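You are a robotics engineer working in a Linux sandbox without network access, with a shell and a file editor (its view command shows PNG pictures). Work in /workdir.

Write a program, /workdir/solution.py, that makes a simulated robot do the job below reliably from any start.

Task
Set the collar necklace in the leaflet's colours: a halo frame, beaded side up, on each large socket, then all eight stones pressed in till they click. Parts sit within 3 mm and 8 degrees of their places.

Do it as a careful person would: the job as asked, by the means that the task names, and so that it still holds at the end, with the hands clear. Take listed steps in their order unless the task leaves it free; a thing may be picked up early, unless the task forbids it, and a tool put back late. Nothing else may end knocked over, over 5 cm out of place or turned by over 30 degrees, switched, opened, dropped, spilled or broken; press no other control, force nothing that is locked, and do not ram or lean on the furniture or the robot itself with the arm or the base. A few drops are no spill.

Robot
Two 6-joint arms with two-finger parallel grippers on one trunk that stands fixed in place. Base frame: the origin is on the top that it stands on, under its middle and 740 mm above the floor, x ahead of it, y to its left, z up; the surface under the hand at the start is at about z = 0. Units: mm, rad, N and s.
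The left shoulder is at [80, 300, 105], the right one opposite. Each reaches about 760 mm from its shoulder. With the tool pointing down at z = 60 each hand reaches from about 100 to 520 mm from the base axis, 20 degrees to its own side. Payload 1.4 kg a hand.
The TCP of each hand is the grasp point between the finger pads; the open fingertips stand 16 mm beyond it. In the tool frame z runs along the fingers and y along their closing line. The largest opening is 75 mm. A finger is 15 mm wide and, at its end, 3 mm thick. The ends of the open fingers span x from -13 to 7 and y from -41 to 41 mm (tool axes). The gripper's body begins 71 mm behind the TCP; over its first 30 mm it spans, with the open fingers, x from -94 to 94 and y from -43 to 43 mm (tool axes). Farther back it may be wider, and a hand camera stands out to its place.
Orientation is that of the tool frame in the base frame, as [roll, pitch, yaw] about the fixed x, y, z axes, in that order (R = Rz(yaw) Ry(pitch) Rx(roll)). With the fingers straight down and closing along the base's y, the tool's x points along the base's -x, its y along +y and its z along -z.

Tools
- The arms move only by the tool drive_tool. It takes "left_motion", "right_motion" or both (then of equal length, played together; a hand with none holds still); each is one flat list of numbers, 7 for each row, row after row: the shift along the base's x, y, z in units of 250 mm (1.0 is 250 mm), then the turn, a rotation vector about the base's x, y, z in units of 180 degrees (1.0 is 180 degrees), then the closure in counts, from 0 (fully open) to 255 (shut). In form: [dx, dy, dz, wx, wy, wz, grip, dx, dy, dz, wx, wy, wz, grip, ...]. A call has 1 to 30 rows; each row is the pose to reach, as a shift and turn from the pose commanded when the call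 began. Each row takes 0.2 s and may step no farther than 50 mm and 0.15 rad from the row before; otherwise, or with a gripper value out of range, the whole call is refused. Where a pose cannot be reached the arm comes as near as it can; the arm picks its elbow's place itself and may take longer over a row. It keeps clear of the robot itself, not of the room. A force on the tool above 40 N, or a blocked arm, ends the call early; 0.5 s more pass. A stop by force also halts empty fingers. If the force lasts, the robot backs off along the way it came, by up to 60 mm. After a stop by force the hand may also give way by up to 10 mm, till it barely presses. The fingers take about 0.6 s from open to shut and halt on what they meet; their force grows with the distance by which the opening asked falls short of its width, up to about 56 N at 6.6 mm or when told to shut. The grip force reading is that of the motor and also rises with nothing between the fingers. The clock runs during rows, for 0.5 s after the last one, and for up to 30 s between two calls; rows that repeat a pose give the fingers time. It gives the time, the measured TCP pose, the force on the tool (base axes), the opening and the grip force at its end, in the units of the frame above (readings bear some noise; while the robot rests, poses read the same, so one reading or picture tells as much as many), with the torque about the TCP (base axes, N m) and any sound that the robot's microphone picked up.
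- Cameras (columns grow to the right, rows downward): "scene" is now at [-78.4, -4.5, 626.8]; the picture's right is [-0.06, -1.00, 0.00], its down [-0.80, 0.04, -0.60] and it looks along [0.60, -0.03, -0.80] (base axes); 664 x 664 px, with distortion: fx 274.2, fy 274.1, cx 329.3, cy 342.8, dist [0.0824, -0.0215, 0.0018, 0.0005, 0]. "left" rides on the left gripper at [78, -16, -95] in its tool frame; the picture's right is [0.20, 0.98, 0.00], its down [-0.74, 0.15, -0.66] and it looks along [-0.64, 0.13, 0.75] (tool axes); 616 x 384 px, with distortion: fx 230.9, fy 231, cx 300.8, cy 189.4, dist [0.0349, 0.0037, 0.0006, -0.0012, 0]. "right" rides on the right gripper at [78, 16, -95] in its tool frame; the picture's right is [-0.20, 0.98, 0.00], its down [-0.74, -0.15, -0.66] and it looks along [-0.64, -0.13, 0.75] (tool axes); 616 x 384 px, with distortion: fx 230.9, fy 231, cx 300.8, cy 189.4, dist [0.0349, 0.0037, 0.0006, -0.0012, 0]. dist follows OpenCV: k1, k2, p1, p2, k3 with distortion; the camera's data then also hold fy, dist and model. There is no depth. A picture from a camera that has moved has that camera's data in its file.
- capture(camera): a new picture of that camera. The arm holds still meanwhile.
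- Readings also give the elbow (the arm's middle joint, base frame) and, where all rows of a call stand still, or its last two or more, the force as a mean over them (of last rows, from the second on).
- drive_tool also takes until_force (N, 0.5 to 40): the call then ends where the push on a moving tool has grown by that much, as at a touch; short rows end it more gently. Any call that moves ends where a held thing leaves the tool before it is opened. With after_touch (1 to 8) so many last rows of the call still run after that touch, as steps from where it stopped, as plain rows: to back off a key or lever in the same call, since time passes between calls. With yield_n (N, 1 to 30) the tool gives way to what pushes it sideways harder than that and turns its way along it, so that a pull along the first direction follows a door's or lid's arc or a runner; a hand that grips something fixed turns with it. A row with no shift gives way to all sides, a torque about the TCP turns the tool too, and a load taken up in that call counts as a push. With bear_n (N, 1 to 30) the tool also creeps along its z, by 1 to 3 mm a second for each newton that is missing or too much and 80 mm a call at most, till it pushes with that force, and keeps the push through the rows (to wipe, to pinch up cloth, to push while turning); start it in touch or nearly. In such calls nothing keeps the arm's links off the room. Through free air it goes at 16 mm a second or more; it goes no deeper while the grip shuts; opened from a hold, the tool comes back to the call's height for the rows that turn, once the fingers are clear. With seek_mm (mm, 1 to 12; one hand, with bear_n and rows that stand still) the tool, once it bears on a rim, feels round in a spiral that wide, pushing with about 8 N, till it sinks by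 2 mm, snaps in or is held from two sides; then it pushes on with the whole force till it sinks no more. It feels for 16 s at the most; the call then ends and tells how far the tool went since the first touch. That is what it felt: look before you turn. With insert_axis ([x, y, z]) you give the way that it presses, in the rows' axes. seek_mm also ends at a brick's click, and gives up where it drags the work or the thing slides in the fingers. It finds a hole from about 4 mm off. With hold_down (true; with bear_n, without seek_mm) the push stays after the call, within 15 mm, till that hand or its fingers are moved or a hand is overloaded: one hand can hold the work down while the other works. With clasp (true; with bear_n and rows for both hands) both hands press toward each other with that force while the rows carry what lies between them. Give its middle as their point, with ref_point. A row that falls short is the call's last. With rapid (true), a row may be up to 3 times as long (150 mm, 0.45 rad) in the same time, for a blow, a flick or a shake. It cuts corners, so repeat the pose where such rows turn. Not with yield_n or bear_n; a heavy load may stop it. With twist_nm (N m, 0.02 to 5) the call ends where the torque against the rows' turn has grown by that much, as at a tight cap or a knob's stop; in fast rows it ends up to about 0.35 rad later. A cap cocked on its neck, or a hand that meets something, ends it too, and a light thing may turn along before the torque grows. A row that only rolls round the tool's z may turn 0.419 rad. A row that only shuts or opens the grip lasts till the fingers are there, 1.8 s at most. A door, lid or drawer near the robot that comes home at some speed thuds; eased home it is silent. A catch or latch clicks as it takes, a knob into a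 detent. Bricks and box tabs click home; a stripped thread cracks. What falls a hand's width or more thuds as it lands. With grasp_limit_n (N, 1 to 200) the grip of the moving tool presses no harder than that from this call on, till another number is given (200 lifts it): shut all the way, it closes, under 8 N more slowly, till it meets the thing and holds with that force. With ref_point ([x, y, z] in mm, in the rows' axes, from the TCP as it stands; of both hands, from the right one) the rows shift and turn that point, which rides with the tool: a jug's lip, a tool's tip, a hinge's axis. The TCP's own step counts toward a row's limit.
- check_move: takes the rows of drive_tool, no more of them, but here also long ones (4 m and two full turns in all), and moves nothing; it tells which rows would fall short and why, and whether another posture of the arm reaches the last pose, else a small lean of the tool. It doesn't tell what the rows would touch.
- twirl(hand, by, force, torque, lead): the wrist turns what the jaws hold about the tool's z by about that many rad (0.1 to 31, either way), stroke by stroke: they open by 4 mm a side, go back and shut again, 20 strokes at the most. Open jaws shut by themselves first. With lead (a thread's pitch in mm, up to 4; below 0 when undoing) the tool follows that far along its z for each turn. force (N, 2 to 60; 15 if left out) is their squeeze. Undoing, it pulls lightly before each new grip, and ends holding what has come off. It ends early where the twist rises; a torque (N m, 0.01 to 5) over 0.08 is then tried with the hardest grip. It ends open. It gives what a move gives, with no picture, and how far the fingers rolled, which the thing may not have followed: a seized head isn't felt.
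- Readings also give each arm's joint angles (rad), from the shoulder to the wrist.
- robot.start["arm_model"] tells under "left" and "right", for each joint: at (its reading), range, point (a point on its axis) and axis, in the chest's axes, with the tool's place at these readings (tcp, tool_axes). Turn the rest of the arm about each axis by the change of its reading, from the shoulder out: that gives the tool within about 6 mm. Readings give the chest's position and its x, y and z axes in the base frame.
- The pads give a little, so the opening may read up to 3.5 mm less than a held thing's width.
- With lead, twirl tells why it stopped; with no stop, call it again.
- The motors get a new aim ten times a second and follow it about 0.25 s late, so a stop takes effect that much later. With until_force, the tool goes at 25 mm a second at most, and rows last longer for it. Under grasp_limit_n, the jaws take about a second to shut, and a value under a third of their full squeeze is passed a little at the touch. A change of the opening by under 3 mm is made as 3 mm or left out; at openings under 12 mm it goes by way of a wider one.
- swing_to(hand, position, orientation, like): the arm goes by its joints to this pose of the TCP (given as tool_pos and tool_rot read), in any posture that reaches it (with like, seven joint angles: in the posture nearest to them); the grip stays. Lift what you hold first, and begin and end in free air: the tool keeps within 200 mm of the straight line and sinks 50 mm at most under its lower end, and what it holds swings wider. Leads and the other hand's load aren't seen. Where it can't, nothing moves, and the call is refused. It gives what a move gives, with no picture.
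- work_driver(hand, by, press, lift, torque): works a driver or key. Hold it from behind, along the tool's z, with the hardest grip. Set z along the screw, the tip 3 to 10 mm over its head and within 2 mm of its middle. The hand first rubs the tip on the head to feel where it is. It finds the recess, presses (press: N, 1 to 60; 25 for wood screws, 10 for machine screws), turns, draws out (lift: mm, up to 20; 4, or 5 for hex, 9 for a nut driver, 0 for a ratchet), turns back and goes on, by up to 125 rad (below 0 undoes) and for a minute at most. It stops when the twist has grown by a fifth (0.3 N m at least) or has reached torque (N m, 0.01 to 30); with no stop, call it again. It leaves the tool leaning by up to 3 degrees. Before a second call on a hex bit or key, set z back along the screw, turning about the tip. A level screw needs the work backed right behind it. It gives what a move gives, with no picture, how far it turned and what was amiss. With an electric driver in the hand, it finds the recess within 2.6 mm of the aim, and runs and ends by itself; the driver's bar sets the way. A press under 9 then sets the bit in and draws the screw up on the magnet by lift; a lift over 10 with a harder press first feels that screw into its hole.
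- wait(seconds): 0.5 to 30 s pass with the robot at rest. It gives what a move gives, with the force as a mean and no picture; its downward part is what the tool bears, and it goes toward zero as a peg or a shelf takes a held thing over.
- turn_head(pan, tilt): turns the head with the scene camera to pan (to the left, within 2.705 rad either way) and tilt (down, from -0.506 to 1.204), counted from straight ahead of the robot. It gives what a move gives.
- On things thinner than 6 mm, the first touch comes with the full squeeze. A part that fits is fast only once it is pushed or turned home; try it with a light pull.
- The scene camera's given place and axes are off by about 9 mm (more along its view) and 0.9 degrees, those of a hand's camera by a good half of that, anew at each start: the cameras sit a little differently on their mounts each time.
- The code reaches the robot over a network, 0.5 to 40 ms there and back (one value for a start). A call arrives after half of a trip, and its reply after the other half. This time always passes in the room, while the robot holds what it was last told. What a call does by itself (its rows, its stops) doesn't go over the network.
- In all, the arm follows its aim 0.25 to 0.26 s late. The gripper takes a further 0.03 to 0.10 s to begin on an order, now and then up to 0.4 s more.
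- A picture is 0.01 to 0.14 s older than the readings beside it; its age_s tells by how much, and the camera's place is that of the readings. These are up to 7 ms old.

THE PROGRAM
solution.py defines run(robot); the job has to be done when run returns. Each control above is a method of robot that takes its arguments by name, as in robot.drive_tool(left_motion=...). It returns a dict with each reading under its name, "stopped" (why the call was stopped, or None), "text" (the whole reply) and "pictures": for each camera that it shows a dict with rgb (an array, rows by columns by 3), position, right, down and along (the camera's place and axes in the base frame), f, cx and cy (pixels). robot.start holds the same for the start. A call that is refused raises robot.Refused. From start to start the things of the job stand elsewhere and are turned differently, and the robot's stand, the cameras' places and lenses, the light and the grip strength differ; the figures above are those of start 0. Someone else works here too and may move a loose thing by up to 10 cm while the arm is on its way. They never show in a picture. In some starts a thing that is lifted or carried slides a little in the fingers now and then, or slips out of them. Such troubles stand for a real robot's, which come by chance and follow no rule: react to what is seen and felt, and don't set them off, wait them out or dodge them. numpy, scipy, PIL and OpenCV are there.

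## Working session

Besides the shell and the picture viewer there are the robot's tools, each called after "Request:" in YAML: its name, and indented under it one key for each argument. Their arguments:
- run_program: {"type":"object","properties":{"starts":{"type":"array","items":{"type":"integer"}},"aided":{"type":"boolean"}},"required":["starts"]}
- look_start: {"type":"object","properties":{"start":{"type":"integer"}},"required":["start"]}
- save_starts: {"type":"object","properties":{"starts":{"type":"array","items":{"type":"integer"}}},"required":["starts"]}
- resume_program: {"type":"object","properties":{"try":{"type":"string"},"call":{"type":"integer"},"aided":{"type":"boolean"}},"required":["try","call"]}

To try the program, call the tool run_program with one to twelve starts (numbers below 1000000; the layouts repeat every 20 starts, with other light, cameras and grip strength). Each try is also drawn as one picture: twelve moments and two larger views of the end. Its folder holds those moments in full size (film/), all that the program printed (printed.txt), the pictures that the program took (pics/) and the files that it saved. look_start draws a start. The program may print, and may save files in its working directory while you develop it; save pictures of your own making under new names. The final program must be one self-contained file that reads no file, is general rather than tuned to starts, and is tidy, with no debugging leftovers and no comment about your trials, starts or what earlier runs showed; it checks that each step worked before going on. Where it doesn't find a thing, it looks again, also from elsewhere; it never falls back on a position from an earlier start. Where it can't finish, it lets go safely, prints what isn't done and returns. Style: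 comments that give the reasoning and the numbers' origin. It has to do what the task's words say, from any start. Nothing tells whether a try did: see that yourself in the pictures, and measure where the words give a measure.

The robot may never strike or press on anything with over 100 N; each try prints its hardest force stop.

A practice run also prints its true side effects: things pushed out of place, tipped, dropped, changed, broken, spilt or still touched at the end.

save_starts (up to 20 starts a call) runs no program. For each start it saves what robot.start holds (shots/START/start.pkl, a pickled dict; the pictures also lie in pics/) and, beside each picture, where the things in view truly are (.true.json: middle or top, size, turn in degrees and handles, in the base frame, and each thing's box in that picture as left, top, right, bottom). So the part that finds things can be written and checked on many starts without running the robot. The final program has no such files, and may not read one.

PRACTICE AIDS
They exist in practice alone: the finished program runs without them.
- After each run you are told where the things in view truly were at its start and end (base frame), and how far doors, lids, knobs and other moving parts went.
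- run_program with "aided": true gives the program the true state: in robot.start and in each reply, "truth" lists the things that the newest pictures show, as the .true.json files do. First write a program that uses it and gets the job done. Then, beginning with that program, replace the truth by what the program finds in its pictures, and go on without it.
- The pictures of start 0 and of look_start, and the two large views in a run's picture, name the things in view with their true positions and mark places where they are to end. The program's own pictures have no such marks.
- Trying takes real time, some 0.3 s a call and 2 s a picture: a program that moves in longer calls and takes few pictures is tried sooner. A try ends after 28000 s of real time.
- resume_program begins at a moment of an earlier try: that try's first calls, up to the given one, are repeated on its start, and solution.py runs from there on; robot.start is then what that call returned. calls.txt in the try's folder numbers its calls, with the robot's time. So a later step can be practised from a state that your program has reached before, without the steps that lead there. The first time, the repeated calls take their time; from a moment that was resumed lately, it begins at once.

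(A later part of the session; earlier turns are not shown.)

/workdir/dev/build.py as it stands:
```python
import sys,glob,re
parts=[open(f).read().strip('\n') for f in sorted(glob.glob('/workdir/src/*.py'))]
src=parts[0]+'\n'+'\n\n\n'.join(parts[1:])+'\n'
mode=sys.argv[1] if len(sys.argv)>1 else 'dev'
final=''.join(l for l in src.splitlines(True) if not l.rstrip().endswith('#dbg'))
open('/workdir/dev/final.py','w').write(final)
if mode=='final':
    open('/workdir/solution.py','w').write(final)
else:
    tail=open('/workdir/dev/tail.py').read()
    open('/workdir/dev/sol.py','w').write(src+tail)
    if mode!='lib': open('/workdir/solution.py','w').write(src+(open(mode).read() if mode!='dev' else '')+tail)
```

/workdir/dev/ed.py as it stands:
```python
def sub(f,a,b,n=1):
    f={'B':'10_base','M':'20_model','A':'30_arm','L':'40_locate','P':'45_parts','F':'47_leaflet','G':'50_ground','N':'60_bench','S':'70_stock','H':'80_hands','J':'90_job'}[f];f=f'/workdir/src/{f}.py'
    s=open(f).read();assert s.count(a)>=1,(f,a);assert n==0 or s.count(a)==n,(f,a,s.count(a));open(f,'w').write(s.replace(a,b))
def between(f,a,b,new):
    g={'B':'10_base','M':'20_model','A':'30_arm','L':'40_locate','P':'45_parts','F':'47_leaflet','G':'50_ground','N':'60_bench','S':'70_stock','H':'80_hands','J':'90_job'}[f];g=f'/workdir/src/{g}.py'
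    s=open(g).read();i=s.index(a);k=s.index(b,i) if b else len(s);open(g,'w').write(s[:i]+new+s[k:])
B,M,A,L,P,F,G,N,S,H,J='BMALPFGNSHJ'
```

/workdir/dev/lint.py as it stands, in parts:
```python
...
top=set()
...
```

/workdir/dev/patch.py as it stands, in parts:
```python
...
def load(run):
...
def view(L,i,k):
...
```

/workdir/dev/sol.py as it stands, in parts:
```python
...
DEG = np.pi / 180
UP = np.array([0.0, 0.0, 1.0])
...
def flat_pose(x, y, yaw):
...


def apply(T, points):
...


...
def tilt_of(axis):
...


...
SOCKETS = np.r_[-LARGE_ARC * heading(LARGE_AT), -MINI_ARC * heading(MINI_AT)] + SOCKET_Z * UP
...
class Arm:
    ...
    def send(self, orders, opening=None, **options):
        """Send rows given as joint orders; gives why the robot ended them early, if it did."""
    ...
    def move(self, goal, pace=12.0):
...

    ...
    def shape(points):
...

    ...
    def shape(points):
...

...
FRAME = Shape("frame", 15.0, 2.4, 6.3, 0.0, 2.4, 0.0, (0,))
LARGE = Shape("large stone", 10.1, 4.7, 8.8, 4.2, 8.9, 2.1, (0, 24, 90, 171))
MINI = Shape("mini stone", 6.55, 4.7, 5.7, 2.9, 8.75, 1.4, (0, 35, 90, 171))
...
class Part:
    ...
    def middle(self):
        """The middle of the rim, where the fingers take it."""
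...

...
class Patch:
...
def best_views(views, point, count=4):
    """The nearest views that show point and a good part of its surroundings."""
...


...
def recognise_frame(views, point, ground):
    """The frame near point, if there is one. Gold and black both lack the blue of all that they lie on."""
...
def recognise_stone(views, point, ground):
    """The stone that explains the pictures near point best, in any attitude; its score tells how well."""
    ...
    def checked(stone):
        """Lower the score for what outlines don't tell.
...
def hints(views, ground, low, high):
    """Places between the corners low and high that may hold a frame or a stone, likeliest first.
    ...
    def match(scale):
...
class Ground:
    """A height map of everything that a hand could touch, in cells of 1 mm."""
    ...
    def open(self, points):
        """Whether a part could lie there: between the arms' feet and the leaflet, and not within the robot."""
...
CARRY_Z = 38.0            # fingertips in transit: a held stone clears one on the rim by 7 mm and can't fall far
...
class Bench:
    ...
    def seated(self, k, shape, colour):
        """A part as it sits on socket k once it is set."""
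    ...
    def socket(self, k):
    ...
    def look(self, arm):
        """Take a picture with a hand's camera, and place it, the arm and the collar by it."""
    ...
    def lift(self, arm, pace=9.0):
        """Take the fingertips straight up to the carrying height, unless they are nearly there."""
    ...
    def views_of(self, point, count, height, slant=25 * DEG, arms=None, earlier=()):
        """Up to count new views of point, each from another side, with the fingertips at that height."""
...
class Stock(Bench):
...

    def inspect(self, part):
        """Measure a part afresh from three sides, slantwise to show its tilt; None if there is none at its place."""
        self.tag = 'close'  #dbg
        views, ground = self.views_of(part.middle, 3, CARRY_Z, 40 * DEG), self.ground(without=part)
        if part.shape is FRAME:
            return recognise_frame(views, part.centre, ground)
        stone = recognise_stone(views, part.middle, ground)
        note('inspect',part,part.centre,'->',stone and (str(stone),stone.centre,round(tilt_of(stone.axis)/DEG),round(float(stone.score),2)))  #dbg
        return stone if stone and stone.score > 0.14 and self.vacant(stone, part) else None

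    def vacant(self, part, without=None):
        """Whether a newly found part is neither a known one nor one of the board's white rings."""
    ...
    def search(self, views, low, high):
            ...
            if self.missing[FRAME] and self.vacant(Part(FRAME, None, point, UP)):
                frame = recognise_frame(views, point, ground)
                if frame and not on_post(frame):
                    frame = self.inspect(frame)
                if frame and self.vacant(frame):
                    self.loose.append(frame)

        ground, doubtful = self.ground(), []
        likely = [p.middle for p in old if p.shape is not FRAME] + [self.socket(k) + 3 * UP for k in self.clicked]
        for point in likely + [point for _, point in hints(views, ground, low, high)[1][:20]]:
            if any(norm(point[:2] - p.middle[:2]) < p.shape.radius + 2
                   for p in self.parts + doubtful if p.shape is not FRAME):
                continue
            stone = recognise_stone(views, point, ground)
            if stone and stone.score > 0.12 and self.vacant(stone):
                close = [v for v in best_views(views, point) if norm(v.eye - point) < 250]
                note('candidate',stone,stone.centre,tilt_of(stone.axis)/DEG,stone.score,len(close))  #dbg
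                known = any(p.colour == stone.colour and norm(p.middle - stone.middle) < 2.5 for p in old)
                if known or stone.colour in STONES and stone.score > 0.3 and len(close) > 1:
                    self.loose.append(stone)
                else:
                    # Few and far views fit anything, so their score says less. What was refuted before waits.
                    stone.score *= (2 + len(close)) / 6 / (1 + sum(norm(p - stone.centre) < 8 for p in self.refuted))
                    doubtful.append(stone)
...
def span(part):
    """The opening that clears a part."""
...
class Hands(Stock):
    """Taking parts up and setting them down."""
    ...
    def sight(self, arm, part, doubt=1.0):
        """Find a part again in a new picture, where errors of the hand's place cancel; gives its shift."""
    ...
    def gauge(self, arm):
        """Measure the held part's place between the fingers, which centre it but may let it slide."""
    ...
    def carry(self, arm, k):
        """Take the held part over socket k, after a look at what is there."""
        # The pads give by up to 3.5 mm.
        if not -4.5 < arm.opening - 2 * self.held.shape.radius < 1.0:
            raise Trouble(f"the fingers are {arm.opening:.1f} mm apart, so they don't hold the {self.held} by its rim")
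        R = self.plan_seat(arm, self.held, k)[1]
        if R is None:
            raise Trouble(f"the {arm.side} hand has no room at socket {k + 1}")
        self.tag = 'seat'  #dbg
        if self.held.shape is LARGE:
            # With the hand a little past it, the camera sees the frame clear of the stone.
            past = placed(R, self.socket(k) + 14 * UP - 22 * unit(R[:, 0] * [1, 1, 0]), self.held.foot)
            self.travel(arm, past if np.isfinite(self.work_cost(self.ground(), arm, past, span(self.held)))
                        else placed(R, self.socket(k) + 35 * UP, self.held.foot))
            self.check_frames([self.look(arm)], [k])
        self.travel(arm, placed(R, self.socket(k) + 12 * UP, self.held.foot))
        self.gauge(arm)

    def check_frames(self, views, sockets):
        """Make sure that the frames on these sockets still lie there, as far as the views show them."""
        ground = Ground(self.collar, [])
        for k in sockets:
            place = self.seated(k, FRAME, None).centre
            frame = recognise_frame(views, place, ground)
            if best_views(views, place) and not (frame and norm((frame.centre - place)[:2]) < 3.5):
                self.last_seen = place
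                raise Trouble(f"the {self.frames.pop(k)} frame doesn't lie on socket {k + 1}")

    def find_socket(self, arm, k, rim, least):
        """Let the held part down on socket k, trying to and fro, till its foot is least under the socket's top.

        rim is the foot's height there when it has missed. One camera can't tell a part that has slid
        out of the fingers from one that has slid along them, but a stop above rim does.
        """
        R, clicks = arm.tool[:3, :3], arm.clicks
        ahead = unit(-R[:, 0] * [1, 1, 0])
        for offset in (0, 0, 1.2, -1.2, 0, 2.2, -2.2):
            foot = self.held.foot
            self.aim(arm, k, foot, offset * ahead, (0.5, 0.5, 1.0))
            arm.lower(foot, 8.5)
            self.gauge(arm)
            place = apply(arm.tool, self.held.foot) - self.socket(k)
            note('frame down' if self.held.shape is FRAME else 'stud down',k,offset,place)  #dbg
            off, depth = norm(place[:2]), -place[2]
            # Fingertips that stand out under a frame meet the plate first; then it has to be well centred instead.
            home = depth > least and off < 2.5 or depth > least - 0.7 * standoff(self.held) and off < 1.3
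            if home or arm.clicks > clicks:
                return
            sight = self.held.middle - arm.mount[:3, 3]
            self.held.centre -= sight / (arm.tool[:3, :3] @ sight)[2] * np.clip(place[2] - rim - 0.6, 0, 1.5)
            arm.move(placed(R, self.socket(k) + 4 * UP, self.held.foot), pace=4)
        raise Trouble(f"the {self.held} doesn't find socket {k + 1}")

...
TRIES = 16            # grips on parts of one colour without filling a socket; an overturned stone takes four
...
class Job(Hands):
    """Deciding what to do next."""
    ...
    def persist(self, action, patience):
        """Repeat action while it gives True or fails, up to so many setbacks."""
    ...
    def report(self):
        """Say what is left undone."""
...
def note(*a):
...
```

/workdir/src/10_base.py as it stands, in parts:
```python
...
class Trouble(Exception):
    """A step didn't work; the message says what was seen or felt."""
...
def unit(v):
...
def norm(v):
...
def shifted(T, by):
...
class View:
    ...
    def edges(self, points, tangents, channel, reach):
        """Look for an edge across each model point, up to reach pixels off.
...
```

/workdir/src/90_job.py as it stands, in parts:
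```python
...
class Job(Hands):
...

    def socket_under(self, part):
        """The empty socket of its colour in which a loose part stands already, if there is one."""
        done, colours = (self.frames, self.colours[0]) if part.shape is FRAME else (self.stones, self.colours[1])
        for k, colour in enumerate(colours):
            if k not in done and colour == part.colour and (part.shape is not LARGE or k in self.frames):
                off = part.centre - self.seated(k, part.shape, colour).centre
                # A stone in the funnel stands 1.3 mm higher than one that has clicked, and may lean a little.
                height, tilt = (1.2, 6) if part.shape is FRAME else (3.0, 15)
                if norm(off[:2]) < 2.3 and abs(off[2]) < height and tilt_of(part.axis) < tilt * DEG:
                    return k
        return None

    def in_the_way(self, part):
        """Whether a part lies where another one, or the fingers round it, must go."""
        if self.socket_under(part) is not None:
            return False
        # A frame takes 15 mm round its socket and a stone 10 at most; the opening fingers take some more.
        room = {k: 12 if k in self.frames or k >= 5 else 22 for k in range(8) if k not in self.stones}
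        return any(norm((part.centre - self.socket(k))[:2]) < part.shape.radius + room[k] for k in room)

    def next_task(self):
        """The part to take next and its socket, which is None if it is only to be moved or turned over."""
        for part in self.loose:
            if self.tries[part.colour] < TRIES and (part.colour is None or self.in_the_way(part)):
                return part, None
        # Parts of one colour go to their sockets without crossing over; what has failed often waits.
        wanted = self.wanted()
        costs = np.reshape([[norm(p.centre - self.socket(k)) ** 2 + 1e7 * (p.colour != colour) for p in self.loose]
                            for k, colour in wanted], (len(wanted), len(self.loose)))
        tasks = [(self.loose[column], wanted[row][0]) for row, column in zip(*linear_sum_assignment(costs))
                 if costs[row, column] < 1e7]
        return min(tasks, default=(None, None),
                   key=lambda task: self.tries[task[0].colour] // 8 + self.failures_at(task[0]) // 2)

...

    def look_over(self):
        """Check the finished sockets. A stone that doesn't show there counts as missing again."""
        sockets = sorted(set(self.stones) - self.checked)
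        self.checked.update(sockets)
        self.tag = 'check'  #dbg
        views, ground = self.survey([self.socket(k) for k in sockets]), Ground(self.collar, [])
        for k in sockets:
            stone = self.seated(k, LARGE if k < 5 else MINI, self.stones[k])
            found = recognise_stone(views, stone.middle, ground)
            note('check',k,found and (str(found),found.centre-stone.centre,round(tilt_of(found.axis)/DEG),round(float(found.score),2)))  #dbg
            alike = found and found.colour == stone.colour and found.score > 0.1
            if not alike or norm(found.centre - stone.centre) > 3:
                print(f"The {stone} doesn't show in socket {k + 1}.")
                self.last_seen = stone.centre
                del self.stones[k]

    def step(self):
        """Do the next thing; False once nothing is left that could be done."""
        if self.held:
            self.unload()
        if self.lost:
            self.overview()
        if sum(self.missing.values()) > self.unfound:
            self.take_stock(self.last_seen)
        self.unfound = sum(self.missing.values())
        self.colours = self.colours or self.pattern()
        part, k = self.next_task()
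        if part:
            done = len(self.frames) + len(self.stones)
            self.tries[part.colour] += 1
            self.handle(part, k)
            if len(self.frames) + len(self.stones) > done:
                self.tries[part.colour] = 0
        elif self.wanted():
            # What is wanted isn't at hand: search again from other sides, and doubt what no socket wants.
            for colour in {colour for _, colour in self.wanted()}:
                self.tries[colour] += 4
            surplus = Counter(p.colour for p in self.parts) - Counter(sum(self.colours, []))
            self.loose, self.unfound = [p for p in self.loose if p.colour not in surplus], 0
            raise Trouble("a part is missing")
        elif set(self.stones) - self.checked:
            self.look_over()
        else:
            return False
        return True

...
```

View /workdir/runs/054_start423/film.png

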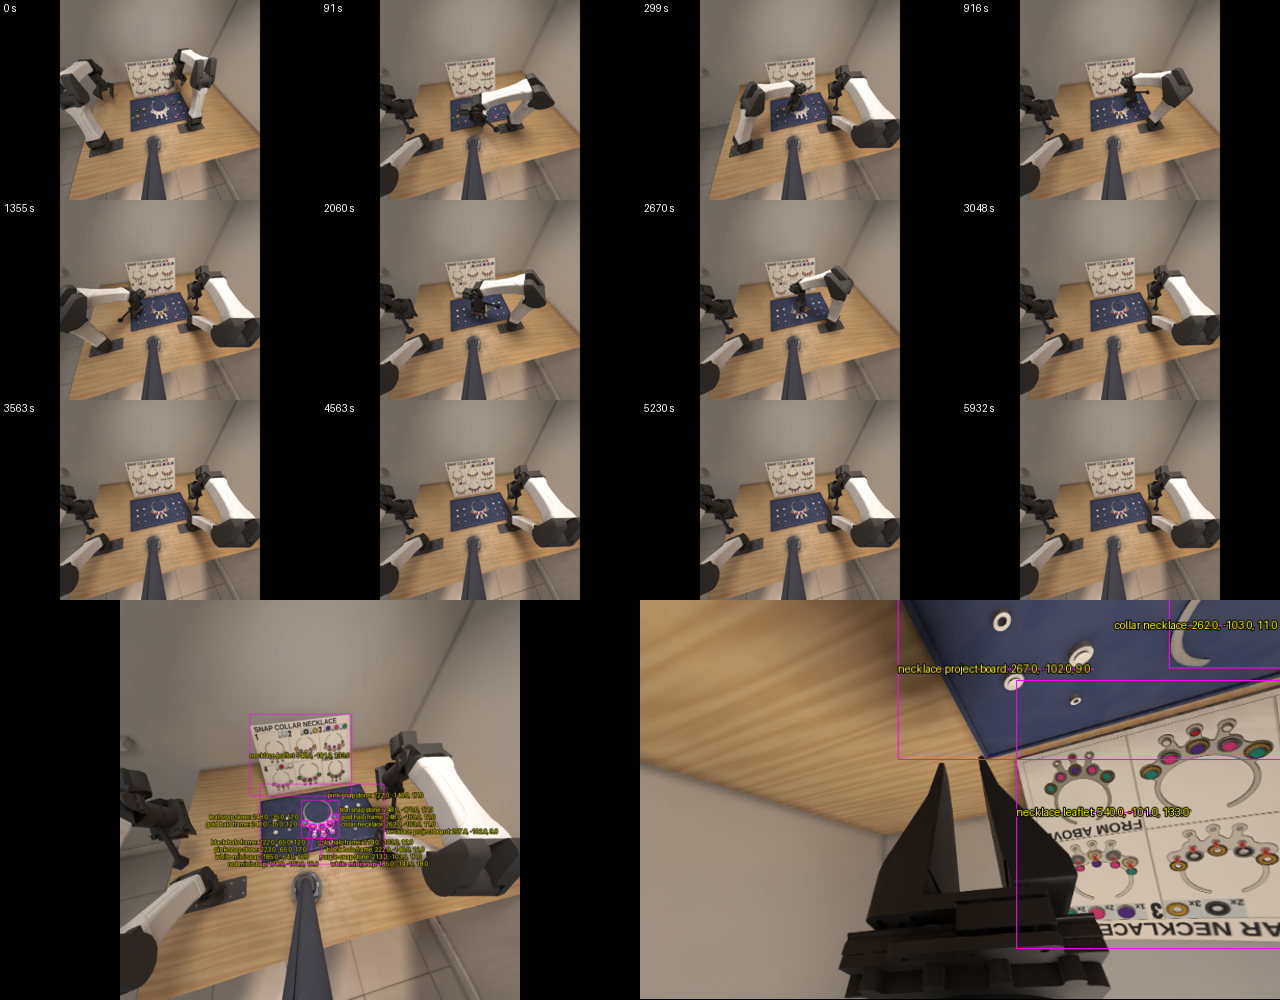

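```bash
cd /workdir && awk '/DROP white/{f=1} f' runs/054_start423/notes.txt | grep -v "travel\|pale\|steer" | grep -i "white\|mini\|!!\|stock" | cut -c1-230 | head -70; cat dev/insp.py; cat dev/patch.py
```

```text
[1598] DROP white mini stone [-80.39 -37.44  27.34]
[1607] !!  the right hand meets something 2.6 mm over its aim
[1629] candidate white mini stone [ 30.11 -90.02  14.55] 90.00 0.19 1
[1629] candidate overturned mini stone [  18.23 -124.12   13.45] 114.02 0.18 2
[1629] candidate white mini stone [-179.04 -104.8     7.24] 97.16 0.17 2
[1636] inspect overturned mini stone [  18.23 -124.12   13.45] -> ('white mini stone', array([  21.48, -133.88,   16.75]), 0, 0.2)
[1698] inspect white mini stone [-179.04 -104.8     7.24] -> None
[1714] inspect overturned large stone [ 24.55 -56.27  16.66] -> ('white mini stone', array([ 29.64, -51.6 ,  14.55]), 90, -0.74)
[1721] inspect white mini stone [ 30.11 -90.02  14.55] -> ('overturned mini stone', array([ 29.89, -88.41,  14.45]), 108, -0.61)
[1721] stock teal large stone[41. -3. 18.]90 purple large stone[ 0. 40. 17.]0
[1785] candidate white mini stone [137.12 -69.17  19.24] 38.30 0.26 0
[1785] candidate white mini stone [-181.41  305.93    7.9 ] 75.69 0.23 1
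[1785] candidate white mini stone [-223.78   87.31    6.47] 84.57 0.29 3
[1785] candidate white mini stone [87.64 25.48 15.26] 85.74 0.20 2
[1801] inspect white mini stone [-223.78   87.31    6.47] -> ('white mini stone', array([-221.82,   80.36,    7.94]), 35, -0.28)
[1850] inspect white mini stone [-181.41  305.93    7.9 ] -> None
[1856] inspect white mini stone [137.12 -69.17  19.24] -> ('white mini stone', array([141.9 , -71.33,  19.3 ]), 71, -0.63)
[1863] inspect white mini stone [87.64 25.48 15.26] -> ('white mini stone', array([82.17, 27.48, 15.48]), 104, 0.06)
[1863] stock teal large stone[41. -2. 18.]90 purple large stone[ 0. 40. 17.]0
[1965] candidate white mini stone [-178.15  308.14    7.72] 64.02 0.15 1
[1965] candidate white mini stone [85.23 24.28 14.04] 99.92 0.12 4
[1965] candidate white mini stone [-181.69 -293.39    8.6 ] 51.49 0.22 1
[1971] inspect white mini stone [-181.69 -293.39    8.6 ] -> None
[1984] inspect white mini stone [85.23 24.28 14.04] -> ('white mini stone', array([86.93, 25.94, 17.06]), 83, -0.06)
[2018] inspect white mini stone [-178.15  308.14    7.72] -> None
[2018] stock teal large stone[41. -3. 18.]90 purple large stone[ 0. 40. 17.]0
[2124] !!  the right hand stays 2.8 mm off its aim
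[2136] candidate overturned mini stone [83.22 23.86 15.04] 121.89 0.17 4
[2136] candidate white mini stone [ 84.42 -30.75  16.85] 90.00 0.14 2
[2136] candidate overturned mini stone [130.05  21.75  12.38] 144.41 0.19 1
[2136] candidate white mini stone [-24.06  86.76  15.27] 107.33 0.17 2
[2142] inspect white mini stone [-24.06  86.76  15.27] -> ('white mini stone', array([-22.68,  82.52,  17.29]), 99, -0.76)
[2148] inspect overturned mini stone [130.05  21.75  12.38] -> ('overturned mini stone', array([132.27,  19.87,  14.44]), 113, -0.53)
[2155] inspect white mini stone [ 84.42 -30.75  16.85] -> ('white mini stone', array([ 83.88, -27.59,  15.4 ]), 106, -0.27)
[2162] inspect overturned mini stone [83.22 23.86 15.04] -> ('white mini stone', array([87.02, 26.07, 16.44]), 80, 0.01)
[2162] stock teal large stone[41. -2. 18.]90
[2232] candidate white mini stone [ -65.15 -314.68    7.66] 76.91 0.14 0
[2232] candidate white mini stone [-180.98  305.63    7.53] 58.40 0.27 0
[2232] candidate overturned mini stone [132.18 -75.54  14.05] 127.99 0.14 1
[2232] candidate white mini stone [-42.49 196.23  16.57] 78.22 0.12 2
[2246] inspect white mini stone [-42.49 196.23  16.57] -> ('overturned mini stone', array([-40.34, 195.4 ,  10.88]), 157, 0.27)
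[2263] inspect overturned mini stone [132.18 -75.54  14.05] -> ('white mini stone', array([134.72, -74.47,  16.7 ]), 47, -0.69)
[2274] inspect white mini stone [ -65.15 -314.68    7.66] -> ('white mini stone', array([ -66.54, -315.66,    6.55]), 90, -0.71)
[2317] inspect white mini stone [-180.98  305.63    7.53] -> None
[2317] stock teal large stone[41. -2. 19.]90
[2435] candidate white mini stone [85.24 24.42 14.3 ] 100.59 0.20 4
[2435] candidate white mini stone [  19.68 -141.99   16.53] 65.97 0.12 4
[2442] inspect white mini stone [  19.68 -141.99   16.53] -> ('white mini stone', array([  22.05, -135.28,   16.75]), 0, 0.22)
[2449] inspect white mini stone [85.24 24.42 14.3 ] -> ('white mini stone', array([85.2 , 24.65, 15.48]), 91, -0.13)
[2449] stock teal large stone[41. -2. 18.]90
[2592] !!  a part is missing
[2617] candidate overturned mini stone [ 12.95 126.56  12.3 ] 134.22 0.20 3
[2617] candidate overturned mini stone [ 13.25 184.52  11.34] 146.48 0.26 3
[2617] candidate white mini stone [-69.35  51.    15.4 ] 83.61 0.27 1
[2617] candidate overturned mini stone [  9.66 189.71  12.01] 147.15 0.26 3
[2617] candidate white mini stone [-36.14 184.73  15.89] 68.26 0.13 4
[2617] candidate overturned mini stone [-42.52  68.67  13.45] 114.92 0.21 3
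[2624] inspect overturned mini stone [ 13.25 184.52  11.34] -> ('overturned large stone', array([ 16.46, 186.46,  12.52]), 162, 0.18)
[2630] inspect overturned mini stone [  9.66 189.71  12.01] -> ('white mini stone', array([ 16.65, 192.28,  18.96]), 32, 0.23)
[2649] inspect overturned mini stone [-42.52  68.67  13.45] -> ('overturned mini stone', array([-42.39,  69.54,  13.16]), 141, -0.54)
[2661] inspect white mini stone [-69.35  51.    15.4 ] -> ('overturned large stone', array([-68.72,  54.81,  17.48]), 111, -0.61)
[2675] inspect white mini stone [-36.14 184.73  15.89] -> ('white mini stone', array([-34.84, 189.17,  16.75]), 0, 0.25)
[2682] inspect overturned mini stone [ 12.95 126.56  12.3 ] -> ('overturned large stone', array([ 15.67, 132.34,  14.14]), 147, 0.22)
[2682] stock
[2770] candidate overturned mini stone [ 150.72 -194.88    6.96] 131.46 0.89 0
[2770] candidate white mini stone [ 88.46 -30.13  15.49] 102.11 0.22 1
[2778] inspect overturned mini stone [ 150.72 -194.88    6.96] -> ('white mini stone', array([ 148.58, -192.2 ,    8.56]), 96, -0.53)
[2785] inspect white mini stone [ 88.46 -30.13  15.49] -> ('white mini stone', array([ 88.15, -29.69,  15.23]), 94, -0.31)
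[2785] stock
[2886] candidate white mini stone [-138.32  166.73   17.65] 104.75 0.38 1
# insp.py RUNS : re-run the close inspections of pale stones, against the truth
import sys,glob,re,pickle,numpy as np
sys.path.insert(0,'/workdir/dev')
from patch import *
import sol
from multiprocessing import Pool
def one(run):
    out=[]
    try: st,L,ev=load(run.split('/')[-1])
    except Exception: return out
    if not st.get('truth'): return out
    for n in open(run+'/notes.txt'):
        m=re.match(r'\[(\d+)\] inspect (white|overturned) \w+ stone \[(.*?)\]',n)
        if not m: continue
        i=int(m[1]);p=np.array(m[3].split(),float)
        vs=last_views(L,ev,i)
        T=[x for k in range(i-8,i) for x in (L[k][2].get('truth') or [])]
        b=[x for x in T+st['truth'] if 'board' in x['name']][0]
        sol._NOTES.clear()
        s=recognise_stone(vs,p-2*UP*(m[2]=='white'),Ground(vs[-1].collar,[]))
        if s is None: continue
        pale=[float(t.split()[2]) for t in sol._NOTES if 'pale' in t]
        c=s.middle[:2]+np.array(b['centre'][:2])
        d=min([norm(np.array(x['centre'][:2])-c) for x in T if 'snap' in x['name']] or [99])
        out.append((run[-12:],i,str(s),s.centre.round(1),round(tilt_of(s.axis)/DEG),round(float(s.score),2),pale,round(d,1)))
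    return out
if __name__=='__main__':
    runs=sorted(sum([glob.glob(f'/workdir/runs/{r}*') for r in sys.argv[1:]],[]))
    R=sum(Pool(2).map(one,runs),[]);pickle.dump(R,open('/tmp/insp.pkl','wb'))
    real=[r for r in R if r[-1]<4.5];fake=[r for r in R if r[-1]>=4.5]
    print(len(real),len(fake))
    for r in sorted(real,key=lambda r:r[5])[:14]: print('real',*r)
    for r in sorted(fake,key=lambda r:-r[5])[:24]: print('fake',*r)
# patch.py RUN call x y z [n] : the patches round a point in the last n views up to that call
import sys,glob,pickle,numpy as np,cv2
sys.path.insert(0,'/workdir/dev')
from sol import *
def load(run):
    run=glob.glob(f'/workdir/runs/{run}*')[0];st,L=pickle.load(open(run+'/log.pkl','rb'));ev=pickle.load(open(run+'/ev.pkl','rb'));return st,L,ev
def view(L,i,k):
    P=dict(L[i-1][2]['pictures'][k['side']]);P['rgb']=cv2.imdecode(P['rgb'],1);v=View(P);v.T=k['mount'];hide_hand(v,k['opening']);v.T=k['T'];v.placed=k['placed'];v.collar=k['collar'];return v
def last_views(L,ev,call,n=3): return [view(L,i,k) for i,kind,k in [e for e in ev if e[1]=='view' and e[0]<=call][-n:]]
if __name__=='__main__':
    st,L,ev=load(sys.argv[1]);rows=[]
    for a in sys.argv[2:]:
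        c,x,y,z=map(float,a.split(','))
        rows.append(np.hstack([cv2.resize(Patch(v,np.array([x,y,z])).rgb,None,fx=2,fy=2) for v in last_views(L,ev,c)]))
    cv2.imwrite('/tmp/a.png',np.clip(np.vstack(rows),0,255)[...,::-1].astype(np.uint8))
```

```bash
cd /workdir && python3 dev/build.py lib && cat > dev/socks.py <<'EOF'
# socks.py : what the stone recogniser makes of empty sockets, and of the unclicked white stone
import sys,glob,re,pickle,numpy as np
sys.path.insert(0,'/workdir/dev')
from patch import *
import sol
from multiprocessing import Pool
def one(a):
    run,which=a;st,L,ev=load(run);out=[]
    calls=[int(re.match(r'\[(\d+)\]',n)[1]) for n in open(glob.glob(f'/workdir/runs/{run}*')[0]+'/notes.txt') if '] stock' in n]
    for j in which:
        lo=calls[j-1] if j else 0
        vs=[view(L,i,k) for i,kind,k in ev if kind=='view' and lo<i<=calls[j] and k['tag']=='survey']
        if not vs: continue
        c=vs[-1].collar;g=Ground(c,[]);row=f'{run} {calls[j]}:'
        for k in (range(8) if not j else [5,7]):
            p=apply(flat_pose(*c),SOCKETS[k])+3*UP;s=recognise_stone(vs,p,g)
            if s is None: row+=' -';continue
            if s.score>0.08: row+=f' [{k} {str(s)[:-6]} {(s.middle-p).round(1)} t{tilt_of(s.axis)/DEG:.0f} {s.score:.2f}]'
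        out.append(row)
    return out
if __name__=='__main__':
    jobs=[('054_start423',range(4,14))]+[(r.split('/')[-1],[0]) for r in sorted(glob.glob('/workdir/runs/053*'))]
    for o in Pool(2).imap(one,jobs): print(*o,sep='\n')
EOF
time python3 dev/socks.py; grep -h "\] check [57]" runs/053*/notes.txt runs/054*/notes.txt | cut -c1-120
```

```text
054_start423 589: [5 overturned large [-2.7 -1.8  2. ] t173 0.21] [7 overturned mini [-0.4 -0.8  0. ] t167 0.12]
054_start423 944: [5 overturned mini [ 0.8  0.5 -1.8] t168 0.22] [7 white mini [-0.6  3.   1.1] t85 0.10]
054_start423 1014: [5 overturned mini [-0.4  1.7 -0.7] t144 0.21] [7 overturned large [-3.5  1.4  0.1] t169 0.11]
054_start423 1304: [5 white mini [ 1.3 -2.7 -0.4] t77 0.24] [7 overturned large [-1.7 -5.   0.1] t176 0.49]
054_start423 1365: [5 overturned large [-1.  -1.9  3.3] t167 0.27] [7 overturned mini [ 2.2 -0.7 -1. ] t152 0.31]
054_start423 1721: [5 white mini [ 0.2  0.4 -0.3] t0 0.61] [7 white mini [-0.3 -0.   1.3] t2 0.44]
054_start423 1863: [5 white mini [-0.4  0.1 -0.3] t0 0.49] [7 white mini [-0.7  0.2  1.6] t2 0.49]
054_start423 2018: [5 white mini [-0.3 -0.8  0.6] t3 0.48] [7 white mini [-0.1 -0.5  1.7] t2 0.49]
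054_start423 2162: [5 white mini [-0.8 -0.2 -0.3] t0 0.56] [7 white mini [-0.2  0.1  1.5] t3 0.48]
054_start423 2317: [5 white mini [-0.4  0.2 -0.3] t0 0.46] [7 white mini [-0.3  0.1  1.5] t2 0.46]
053_start405 123: [0 overturned mini [-1.6 -0.4 -1.8] t163 0.13] [1 overturned mini [-0.5 -1.5 -1.9] t173 0.17] [2 overturned mini [-0.8 -1.2 -1.8] t173 0.16] [3 overturned mini [-1.3 -0.1 -1.9] t174 0.16] [4 white mini [-0.8 -2.6  0.9] t65 0.15] [5 overturned mini [-0.1  1.6  2.3] t111 0.15] [6 overturned large [-2.4  1.9  0.5] t162 0.17] [7 overturned mini [-1.8 -1.  -1.1] t154 0.22]
053_start406 81: [0 overturned mini [-0.9 -1.4 -1.7] t160 0.11] [1 white mini [-2.  -0.7 -0.3] t106 0.11] [2 overturned mini [-1.5 -0.  -1.8] t174 0.12] [3 overturned mini [-0.8  0.5  1.4] t122 0.11] [4 overturned mini [ 0.3 -2.4 -0.4] t119 0.10] [5 overturned mini [-0.1  0.5 -1.6] t157 0.13] [6 overturned large [-1.7  1.6 -0.4] t170 0.16] [7 overturned mini [-2.9 -0.  -1.2] t174 0.17]
053_start408 105: [0 white mini [0.8 2.3 0.2] t85 0.12] [1 overturned mini [-0.3 -1.  -1.8] t170 0.12] [2 overturned mini [-1.  -1.9 -0.5] t145 0.22] [3 overturned mini [-1.1 -0.5 -1. ] t136 0.22] [4 overturned mini [-0.6 -1.2 -1. ] t136 0.18] [5 overturned mini [-0.5 -0.2 -1.7] t160 0.24] [6 overturned mini [-2.4  0.8 -1. ] t160 0.19] [7 white mini [-2.1 -0.8  0.7] t94 0.15]
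053_start409 88: [0 overturned mini [ 0.7  1.6 -0.5] t167 0.17] [1 overturned mini [-0.9  1.1 -1.5] t154 0.10] [2 overturned mini [-1.1 -1.4 -0.6] t123 0.11] [3 overturned mini [-0.7 -0.4 -1.5] t142 0.16] [4 overturned mini [-1.7 -0.1 -1.2] t172 0.19] [5 overturned mini [-0.8  0.1 -1.2] t154 0.13] [6 overturned mini [-2.5  1.  -0.5] t172 0.13] [7 white mini [-0.8 -4.4 -0.1] t78 0.10]
053_start411 96: [0 overturned mini [-0.2 -1.  -0.8] t165 0.17] [1 white mini [-0.1 -0.8  0.1] t103 0.10] [5 overturned mini [-0.3 -1.3 -1.7] t165 0.08] [7 overturned mini [-1.9 -0.2 -1.5] t155 0.09]
053_start412 166: [0 overturned mini [-0.7  3.9  1.8] t147 0.11] [1 overturned mini [-0.4 -1.  -1.6] t167 0.12] [2 overturned mini [-1.1 -1.4 -0.9] t144 0.20] [3 overturned mini [-1.1 -0.6 -0.8] t132 0.16] [4 overturned mini [-0.1 -1.8  0. ] t163 0.16] [5 overturned mini [-0.8  0.3 -1.2] t162 0.16] [6 overturned mini [-0.1  0.6  0.3] t167 0.09] [7 overturned mini [-1.5 -0.3 -1.5] t152 0.10]
053_start413 101: [0 white mini [-2.3 -1.9 -0.5] t87 0.13] [1 white mini [-1.7 -1.7 -0.3] t98 0.16] [2 overturned mini [-0.2 -1.7 -1.5] t152 0.22] [3 overturned mini [-2.  -0.4 -1.4] t142 0.20] [4 overturned mini [ 0.3 -0.9 -2.8] t150 0.18] [5 white mini [1.6 1.4 0.2] t94 0.12] [6 white mini [ 1.8 -1.4  2.2] t85 0.11] [7 white mini [-1.1 -0.4  0.9] t97 0.14]
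053_start415 133: [0 teal large [ -3.7 -12.9   3.7] t60 0.22] [1 overturned mini [-0.6 -2.5 -1.7] t163 0.23] [2 overturned mini [-0.7 -0.8 -1.9] t166 0.25] [3 overturned mini [-0.7 -0.9 -1.3] t138 0.27] [4 overturned mini [ 0.9 -1.7 -3. ] t153 0.21] [5 overturned mini [1.7 0.3 0.6] t109 0.20] [6 overturned large [ 0.3 -3.2 -0.2] t163 0.14] [7 overturned mini [-0.3 -0.7 -0.8] t171 0.11]
053_start416 88: [0 overturned mini [-0.5 -0.6  0.2] t109 0.16] [1 overturned mini [-0.8 -2.2 -0.6] t157 0.14] [2 overturned mini [-0.7 -0.1 -1.8] t164 0.10] [3 overturned mini [ 0.1 -0.6 -0.1] t115 0.18] [4 white mini [-1.9  0.6 -0.3] t104 0.14] [5 overturned mini [-2.2 -0.8 -0.8] t168 0.14] [6 overturned mini [-0.8 -1.7 -1.6] t163 0.17] [7 overturned mini [-1.4  0.4 -1.7] t162 0.16]
053_start417 113: [0 overturned mini [-1.1 -0.9 -1.6] t159 0.12] [1 overturned mini [-1.1 -2.8 -1.5] t165 0.13] [2 overturned mini [ 0.3 -0.8 -1.8] t167 0.18] [3 overturned mini [-1.5 -0.3  0.1] t127 0.22] [4 overturned mini [-2.4 -0.5 -0.4] t142 0.22] [5 overturned large [-1.4 -3.9 -0.5] t174 0.17] [6 overturned mini [-0.1  1.1  1.5] t174 0.11] [7 overturned mini [-2.2  3.4  1.1] t169 0.16]
053_start418 96: [0 overturned mini [ 0.2  0.9 -2. ] t143 0.11] [1 white mini [-2.8 -2.1  0.5] t67 0.12] [2 overturned mini [ 0.3  0.5 -1.8] t170 0.16] [3 overturned mini [-1.6 -0.4 -0.3] t132 0.18] [4 white mini [-0.5 -0.1 -0.3] t107 0.11] [5 overturned mini [-2.4 -0.8 -1.3] t153 0.18] [6 overturned large [-2.2 -2.8 -0.4] t173 0.12] [7 overturned mini [-0.5 -0.2 -1.5] t153 0.15]
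053_start419 115: [0 overturned mini [0.1 3.8 0.6] t157 0.11] [1 overturned mini [-0.7 -1.1 -1.2] t165 0.09] [2 overturned mini [-1.1 -1.5 -1.5] t155 0.12] [4 overturned mini [-0.5 -0.5 -0.2] t113 0.11] [5 overturned mini [-1.1  0.  -1.2] t140 0.18] [7 overturned mini [-1.4 -0.3 -0.5] t142 0.11]
[863] check 5 ('white mini stone', array([-1.07, -0.53,  1.81]), 11, 0.35)
[863] check 7 ('white mini stone', array([-0.23, -0.87,  0.4 ]), 0, 0.45)
[1070] check 5 ('white mini stone', array([0.34, 0.22, 0.4 ]), 0, 0.39)
[1070] check 7 ('white mini stone', array([ 0.65, -0.06,  1.13]), 8, 0.34)
[823] check 5 ('white mini stone', array([-1.12,  1.36,  0.4 ]), 0, 0.4)
[823] check 7 ('white mini stone', array([-0.47,  0.04,  1.29]), 8, 0.33)
[763] check 5 ('white mini stone', array([-0.08,  0.17,  0.4 ]), 0, 0.4)
[763] check 7 ('white mini stone', array([ 0.06, -0.71,  0.4 ]), 0, 0.25)
[919] check 5 ('white mini stone', array([-0.05, -0.9 ,  1.5 ]), 3, 0.39)
[919] check 7 ('white mini stone', array([ 0.07, -1.21,  1.75]), 11, 0.29)
[1095] check 5 ('white mini stone', array([-0.31,  0.69,  2.05]), 12, 0.28)
[1095] check 7 ('white mini stone', array([-0.01, -0.3 ,  0.4 ]), 0, 0.37)
[1049] check 5 ('white mini stone', array([0.45, 0.57, 0.4 ]), 0, 0.61)
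[1049] check 7 ('white mini stone', array([-1.14, -1.57,  3.23]), 6, 0.32)
[1561] check 5 ('white mini stone', array([-1.89, -0.57,  2.97]), 16, 0.37)
[1561] check 7 ('white mini stone', array([-0.08, -0.64,  0.4 ]), 0, 0.44)
[1033] check 5 ('white mini stone', array([0.13, 0.22, 0.4 ]), 0, 0.58)
[1033] check 7 ('white mini stone', array([-0.08, -0.  ,  0.4 ]), 0, 0.24)
[2124] check 5 ('white mini stone', array([0.04, 0.19, 1.49]), 9, 0.23)
[2124] check 7 ('white mini stone', array([-0.1 , -0.02,  0.4 ]), 0, 0.4)
[1214] check 5 ('white mini stone', array([ 0.23,  2.88, -0.77]), 87, 0.29)
[1214] check 7 ('white mini stone', array([ 0.69, -0.46, -0.08]), 16, 0.28)
[1050] check 5 ('white mini stone', array([ 0.49, -0.12,  1.17]), 11, 0.34)
[1050] check 7 ('white mini stone', array([ 0.13, -0.57,  0.4 ]), 0, 0.41)
[1432] check 5 ('white mini stone', array([ 0.14, -0.11,  1.34]), 5, 0.44)
[1432] check 7 ('white mini stone', array([-0.39, -0.32,  0.4 ]), 0, 0.27)
[1704] check 5 ('white mini stone', array([0.07, 0.26, 0.4 ]), 0, 0.38)
[1704] check 7 ('white mini stone', array([0.01, 0.08, 0.4 ]), 0, 0.42)
[2131] check 5 ('white mini stone', array([-0.18,  0.65,  0.4 ]), 0, 0.32)
[2131] check 7 ('white mini stone', array([ 0.39, -0.46,  0.4 ]), 0, 0.4)
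[4396] check 5 ('white mini stone', array([-0.19,  0.16,  0.4 ]), 0, 0.35)
real	1m4.650s
user	2m0.310s
sys	0m1.632s
```

```bash
cd /workdir && cat > /tmp/e4.py <<'EOF'
import sys,re; sys.path.insert(0,'/workdir/dev')
from ed import *
between(S,'''        likely = [p.middle for p in old if p.shape is not FRAME]''','''                close = [v for v in best_views''','''        # Places to try, each with the largest tilt that is believed there. A white stone in a socket gives no
        # hint among the collar's edges. An empty socket may pass for a stone's back or flank, but not for its top.
        likely = [(p.middle, np.pi) for p in old if p.shape is not FRAME]
        likely += [(self.socket(k) + 3 * UP, np.pi if k in self.clicked else 30 * DEG) for k in range(8)]
        likely += [(point, np.pi) for _, point in hints(views, ground, low, high)[1][:20]]
        for point, tilt in likely:
            if any(norm(point[:2] - p.middle[:2]) < p.shape.radius + 2
                   for p in self.parts + doubtful if p.shape is not FRAME):
                continue
            stone = recognise_stone(views, point, ground)
            if stone and stone.score > 0.12 and tilt_of(stone.axis) <= tilt and self.vacant(stone):
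''')
between(J,'''    def socket_under(self, part):''','''    def in_the_way''','''    def socket_under(self, part):
        """The empty socket of its colour in which a loose part stands already, if there is one."""
        done, colours = (self.frames, self.colours[0]) if part.shape is FRAME else (self.stones, self.colours[1])
        for k, colour in enumerate(colours):
            if k not in done and colour == part.colour and (part.shape is not LARGE or k in self.frames):
                off = part.middle - self.seated(k, part.shape, colour).middle
                # A stone in the funnel stands 1.3 mm higher than one that has clicked, and may lean a little.
                height, tilt = (1.2, 6) if part.shape is FRAME else (3.0, 15)
                if norm(off[:2]) < 2.3 and abs(off[2]) < height and tilt_of(part.axis) < tilt * DEG:
                    return k
                # One that has clicked is fast, however its picture is read; a pull would lift the collar.
                if part.shape is not FRAME and self.clicked.get(k) and norm(off) < 5:
                    return k
        return None

''')
between(J,'''        # Parts of one colour go to their sockets''','''        return min(tasks''','''
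        def cost(part, k, colour):
            """Squared distances send the parts of one colour to their sockets without crossing over."""
            return norm(part.centre - self.socket(k)) ** 2 + 1e7 * (part.colour != colour) \\
                - 1e6 * (self.socket_under(part) == k)

        wanted = self.wanted()
        costs = np.reshape([[cost(p, *place) for p in self.loose] for place in wanted], (len(wanted), len(self.loose)))
        tasks = [(self.loose[column], wanted[row][0]) for row, column in zip(*linear_sum_assignment(costs))
                 if self.loose[column].colour == wanted[row][1]]
        # What has failed often waits.
''')
sub(J,'''            return norm(part.centre - self.socket(k)) ** 2 + 1e7 * (part.colour != colour) \\
                - 1e6 * (self.socket_under(part) == k)
''','''            if part.colour != colour:
                return 1e8
            return -1e6 if self.socket_under(part) == k else norm(part.centre - self.socket(k)) ** 2
''')
between(J,'''    def look_over(self):''','''    def step(self)''','''    def look_over(self):
        """Check the finished sockets. A stone that doesn't show even from close by counts as missing again."""
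        sockets = sorted(set(self.stones) - self.checked)
        self.checked.update(sockets)
        self.tag = 'check'  #dbg

        def shows(stone, views):
            found = recognise_stone(views, stone.middle, Ground(self.collar, []))
            note('check',k,found and (str(found),found.middle-stone.middle,round(tilt_of(found.axis)/DEG),round(float(found.score),2)))  #dbg
            alike = found and found.colour == stone.colour and found.score > 0.1
            return alike and norm(found.middle - stone.middle) < 4

        survey = self.survey([self.socket(k) for k in sockets])
        for k in sockets:
            stone = self.seated(k, LARGE if k < 5 else MINI, self.stones[k])
            if not shows(stone, survey) and not shows(stone, self.close_views(stone)):
                print(f"The {stone} doesn't show in socket {k + 1}.")
                self.last_seen = stone.centre
                del self.stones[k]

''')
between(S,'''    def inspect(self, part):''','''        if part.shape is FRAME:
            return recognise_frame''','''    def close_views(self, part):
        """Views of a part from three sides, slantwise to show its tilt."""
        return self.views_of(part.middle, 3, CARRY_Z, 40 * DEG)

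    def inspect(self, part):
        """Measure a part afresh from close by; None if there is none at its place."""
        self.tag = 'close'  #dbg
        views, ground = self.close_views(part), self.ground(without=part)
''')
EOF
python3 /tmp/e4.py && python3 dev/build.py lib && python3 dev/lint.py | grep -v "unused \[\] set" ; sed -n '/def next_task/,/def failures_at/p' src/90_job.py; awk '/^\[(20[0-9]|2[1-5][0-9])\]/' runs/054_start423/notes.txt | grep "frame\|stock" | cut -c1-200
```

```text
unused globals ['run']
undefined self top
2489 lines []
    def next_task(self):
        """The part to take next and its socket, which is None if it is only to be moved or turned over."""
        for part in self.loose:
            if self.tries[part.colour] < TRIES and (part.colour is None or self.in_the_way(part)):
                return part, None

        def cost(part, k, colour):
            """Squared distances send the parts of one colour to their sockets without crossing over."""
            if part.colour != colour:
                return 1e8
            return -1e6 if self.socket_under(part) == k else norm(part.centre - self.socket(k)) ** 2

        wanted = self.wanted()
        costs = np.reshape([[cost(p, *place) for p in self.loose] for place in wanted], (len(wanted), len(self.loose)))
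        tasks = [(self.loose[column], wanted[row][0]) for row, column in zip(*linear_sum_assignment(costs))
                 if self.loose[column].colour == wanted[row][1]]
        # What has failed often waits.
        return min(tasks, default=(None, None),
                   key=lambda task: self.tries[task[0].colour] // 8 + self.failures_at(task[0]) // 2)

    def failures_at(self, part):
[221] frame down 0 0 [-1.5   0.48 -2.94]
[226] frame? [-21.33  69.92  16.42] 0.47 1.18 [ 0.41 -1.14]
[226] !!  the gold frame doesn't lie on socket 1
[246] frame? [ 19.96 135.24  17.5 ] 0.70 0.51 [ 0.3  -1.02]
[246] frame? [-34.29 191.68  17.5 ] 0.12 -0.04 [0.   0.17]
[246] frame? [-19.09  67.34  12.7 ] 0.37 0.72 [ 0.34 -1.07]
[253] frame? [-19.36  67.37  12.7 ] 0.30 0.40 [ 0.31 -1.03]
[253] stock black frame[ 20. 191.  18.]0 black frame[  20. -135.   18.]0 gold frame[  20. -191.   18.]0 pink large stone[-112. -113.   17.]0 pink large stone[134. -98.  17.]12 red mini stone[ -62. -21
[253] == handle gold frame [ 19.96 135.24  17.5 ] 0.00 -> 0
[253] grip gold frame inf None
[253] grip gold frame 0.61 ('left', -85, 0, 1.2, 1.8, 9)
```

```bash
cd /workdir && grep -n "check_frames" src/*.py && cat > /tmp/e5.py <<'EOF'
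import sys,re; sys.path.insert(0,'/workdir/dev')
from ed import *
between(H,'''    def check_frames(self''','''    def find_socket''','''    def check_frame(self, arm, k):
        """Make sure that the frame on socket k lies there, if the hand's camera shows the place."""
        view, place = self.look(arm), self.seated(k, FRAME, None).centre
        if best_views([view], place):
            frame = recognise_frame([view], place, Ground(self.collar, []))
            # One view tells nothing along its line of sight. Across it, allow the hole's 1.8 mm of room and 1.2 more.
            if frame is None or norm(np.cross(frame.centre - place, unit(place - view.eye))) > 3:
                self.last_seen = place
                raise Trouble(f"the {self.frames.pop(k)} frame doesn't lie on socket {k + 1}")

''')
sub(H,'''self.check_frames([self.look(arm)], [k])''','''self.check_frame(arm, k)''',2)
EOF
python3 /tmp/e5.py && python3 dev/build.py lib && python3 dev/lint.py | grep -v "unused \[\] set"; grep -h -B1 "doesn't lie on" runs/0{28,32,36,38,53}*/notes.txt | cut -c1-150
cat > dev/exp20.py <<'EOF'
def run(robot):
    # drop test: the fingers lose white stones over the collar
    job=Job(robot);rng=np.random.default_rng(int(abs(robot.start['left_tool_pos'][2])*10))
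    todo=[4];gauge=Hands.gauge
    def dropping(s,arm):
        h=job.held
        if job.tag=='seat' and h.colour=='white' and todo[0] and not arm.empty and apply(arm.tool,h.foot)[2]>22:
            todo[0]-=1
            arm.move(shifted(arm.tool,np.r_[rng.uniform(-3,25),rng.normal()*8,10]*(todo[0]<3)+[0,0,1]));note('DROP',h,apply(arm.tool,h.centre))
            arm.send([arm.order]*4,span(h),grasp_limit_n=200);job.lift(arm);arm.send([arm.order]*4,0)
        return gauge(s,arm)
    Hands.gauge=dropping
    wanted=job.wanted
    job.wanted=lambda:[(k,c) for k,c in enumerate(job.colours[1]) if k not in job.stones and c=='white' and job.tries[c]<TRIES]
    job.persist(job.step,10);job.persist(job.retire,5);job.report()
EOF
python3 dev/build.py dev/exp20.py
```

```text
src/80_hands.py:349:            self.check_frames([self.look(arm)], [k])
src/80_hands.py:353:    def check_frames(self, views, sockets):
src/80_hands.py:393:        self.check_frames([self.look(arm)], [k])
unused globals ['run']
undefined self top
2489 lines []
[193] frame? [-42.34  33.61  14.92] 0.35 0.90 [ 0.05 -0.05]
[193] !!  the black frame doesn't lie on socket 2
--
[395] frame? [-45.09  37.99  12.7 ] 0.23 0.12 [-0.  0.]
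[395] !!  the black frame doesn't lie on socket 2
--
[433] frame? [-21.26  68.91  12.7 ] 0.29 -0.20 [ 0.09 -0.49]
[433] !!  the gold frame doesn't lie on socket 1
```

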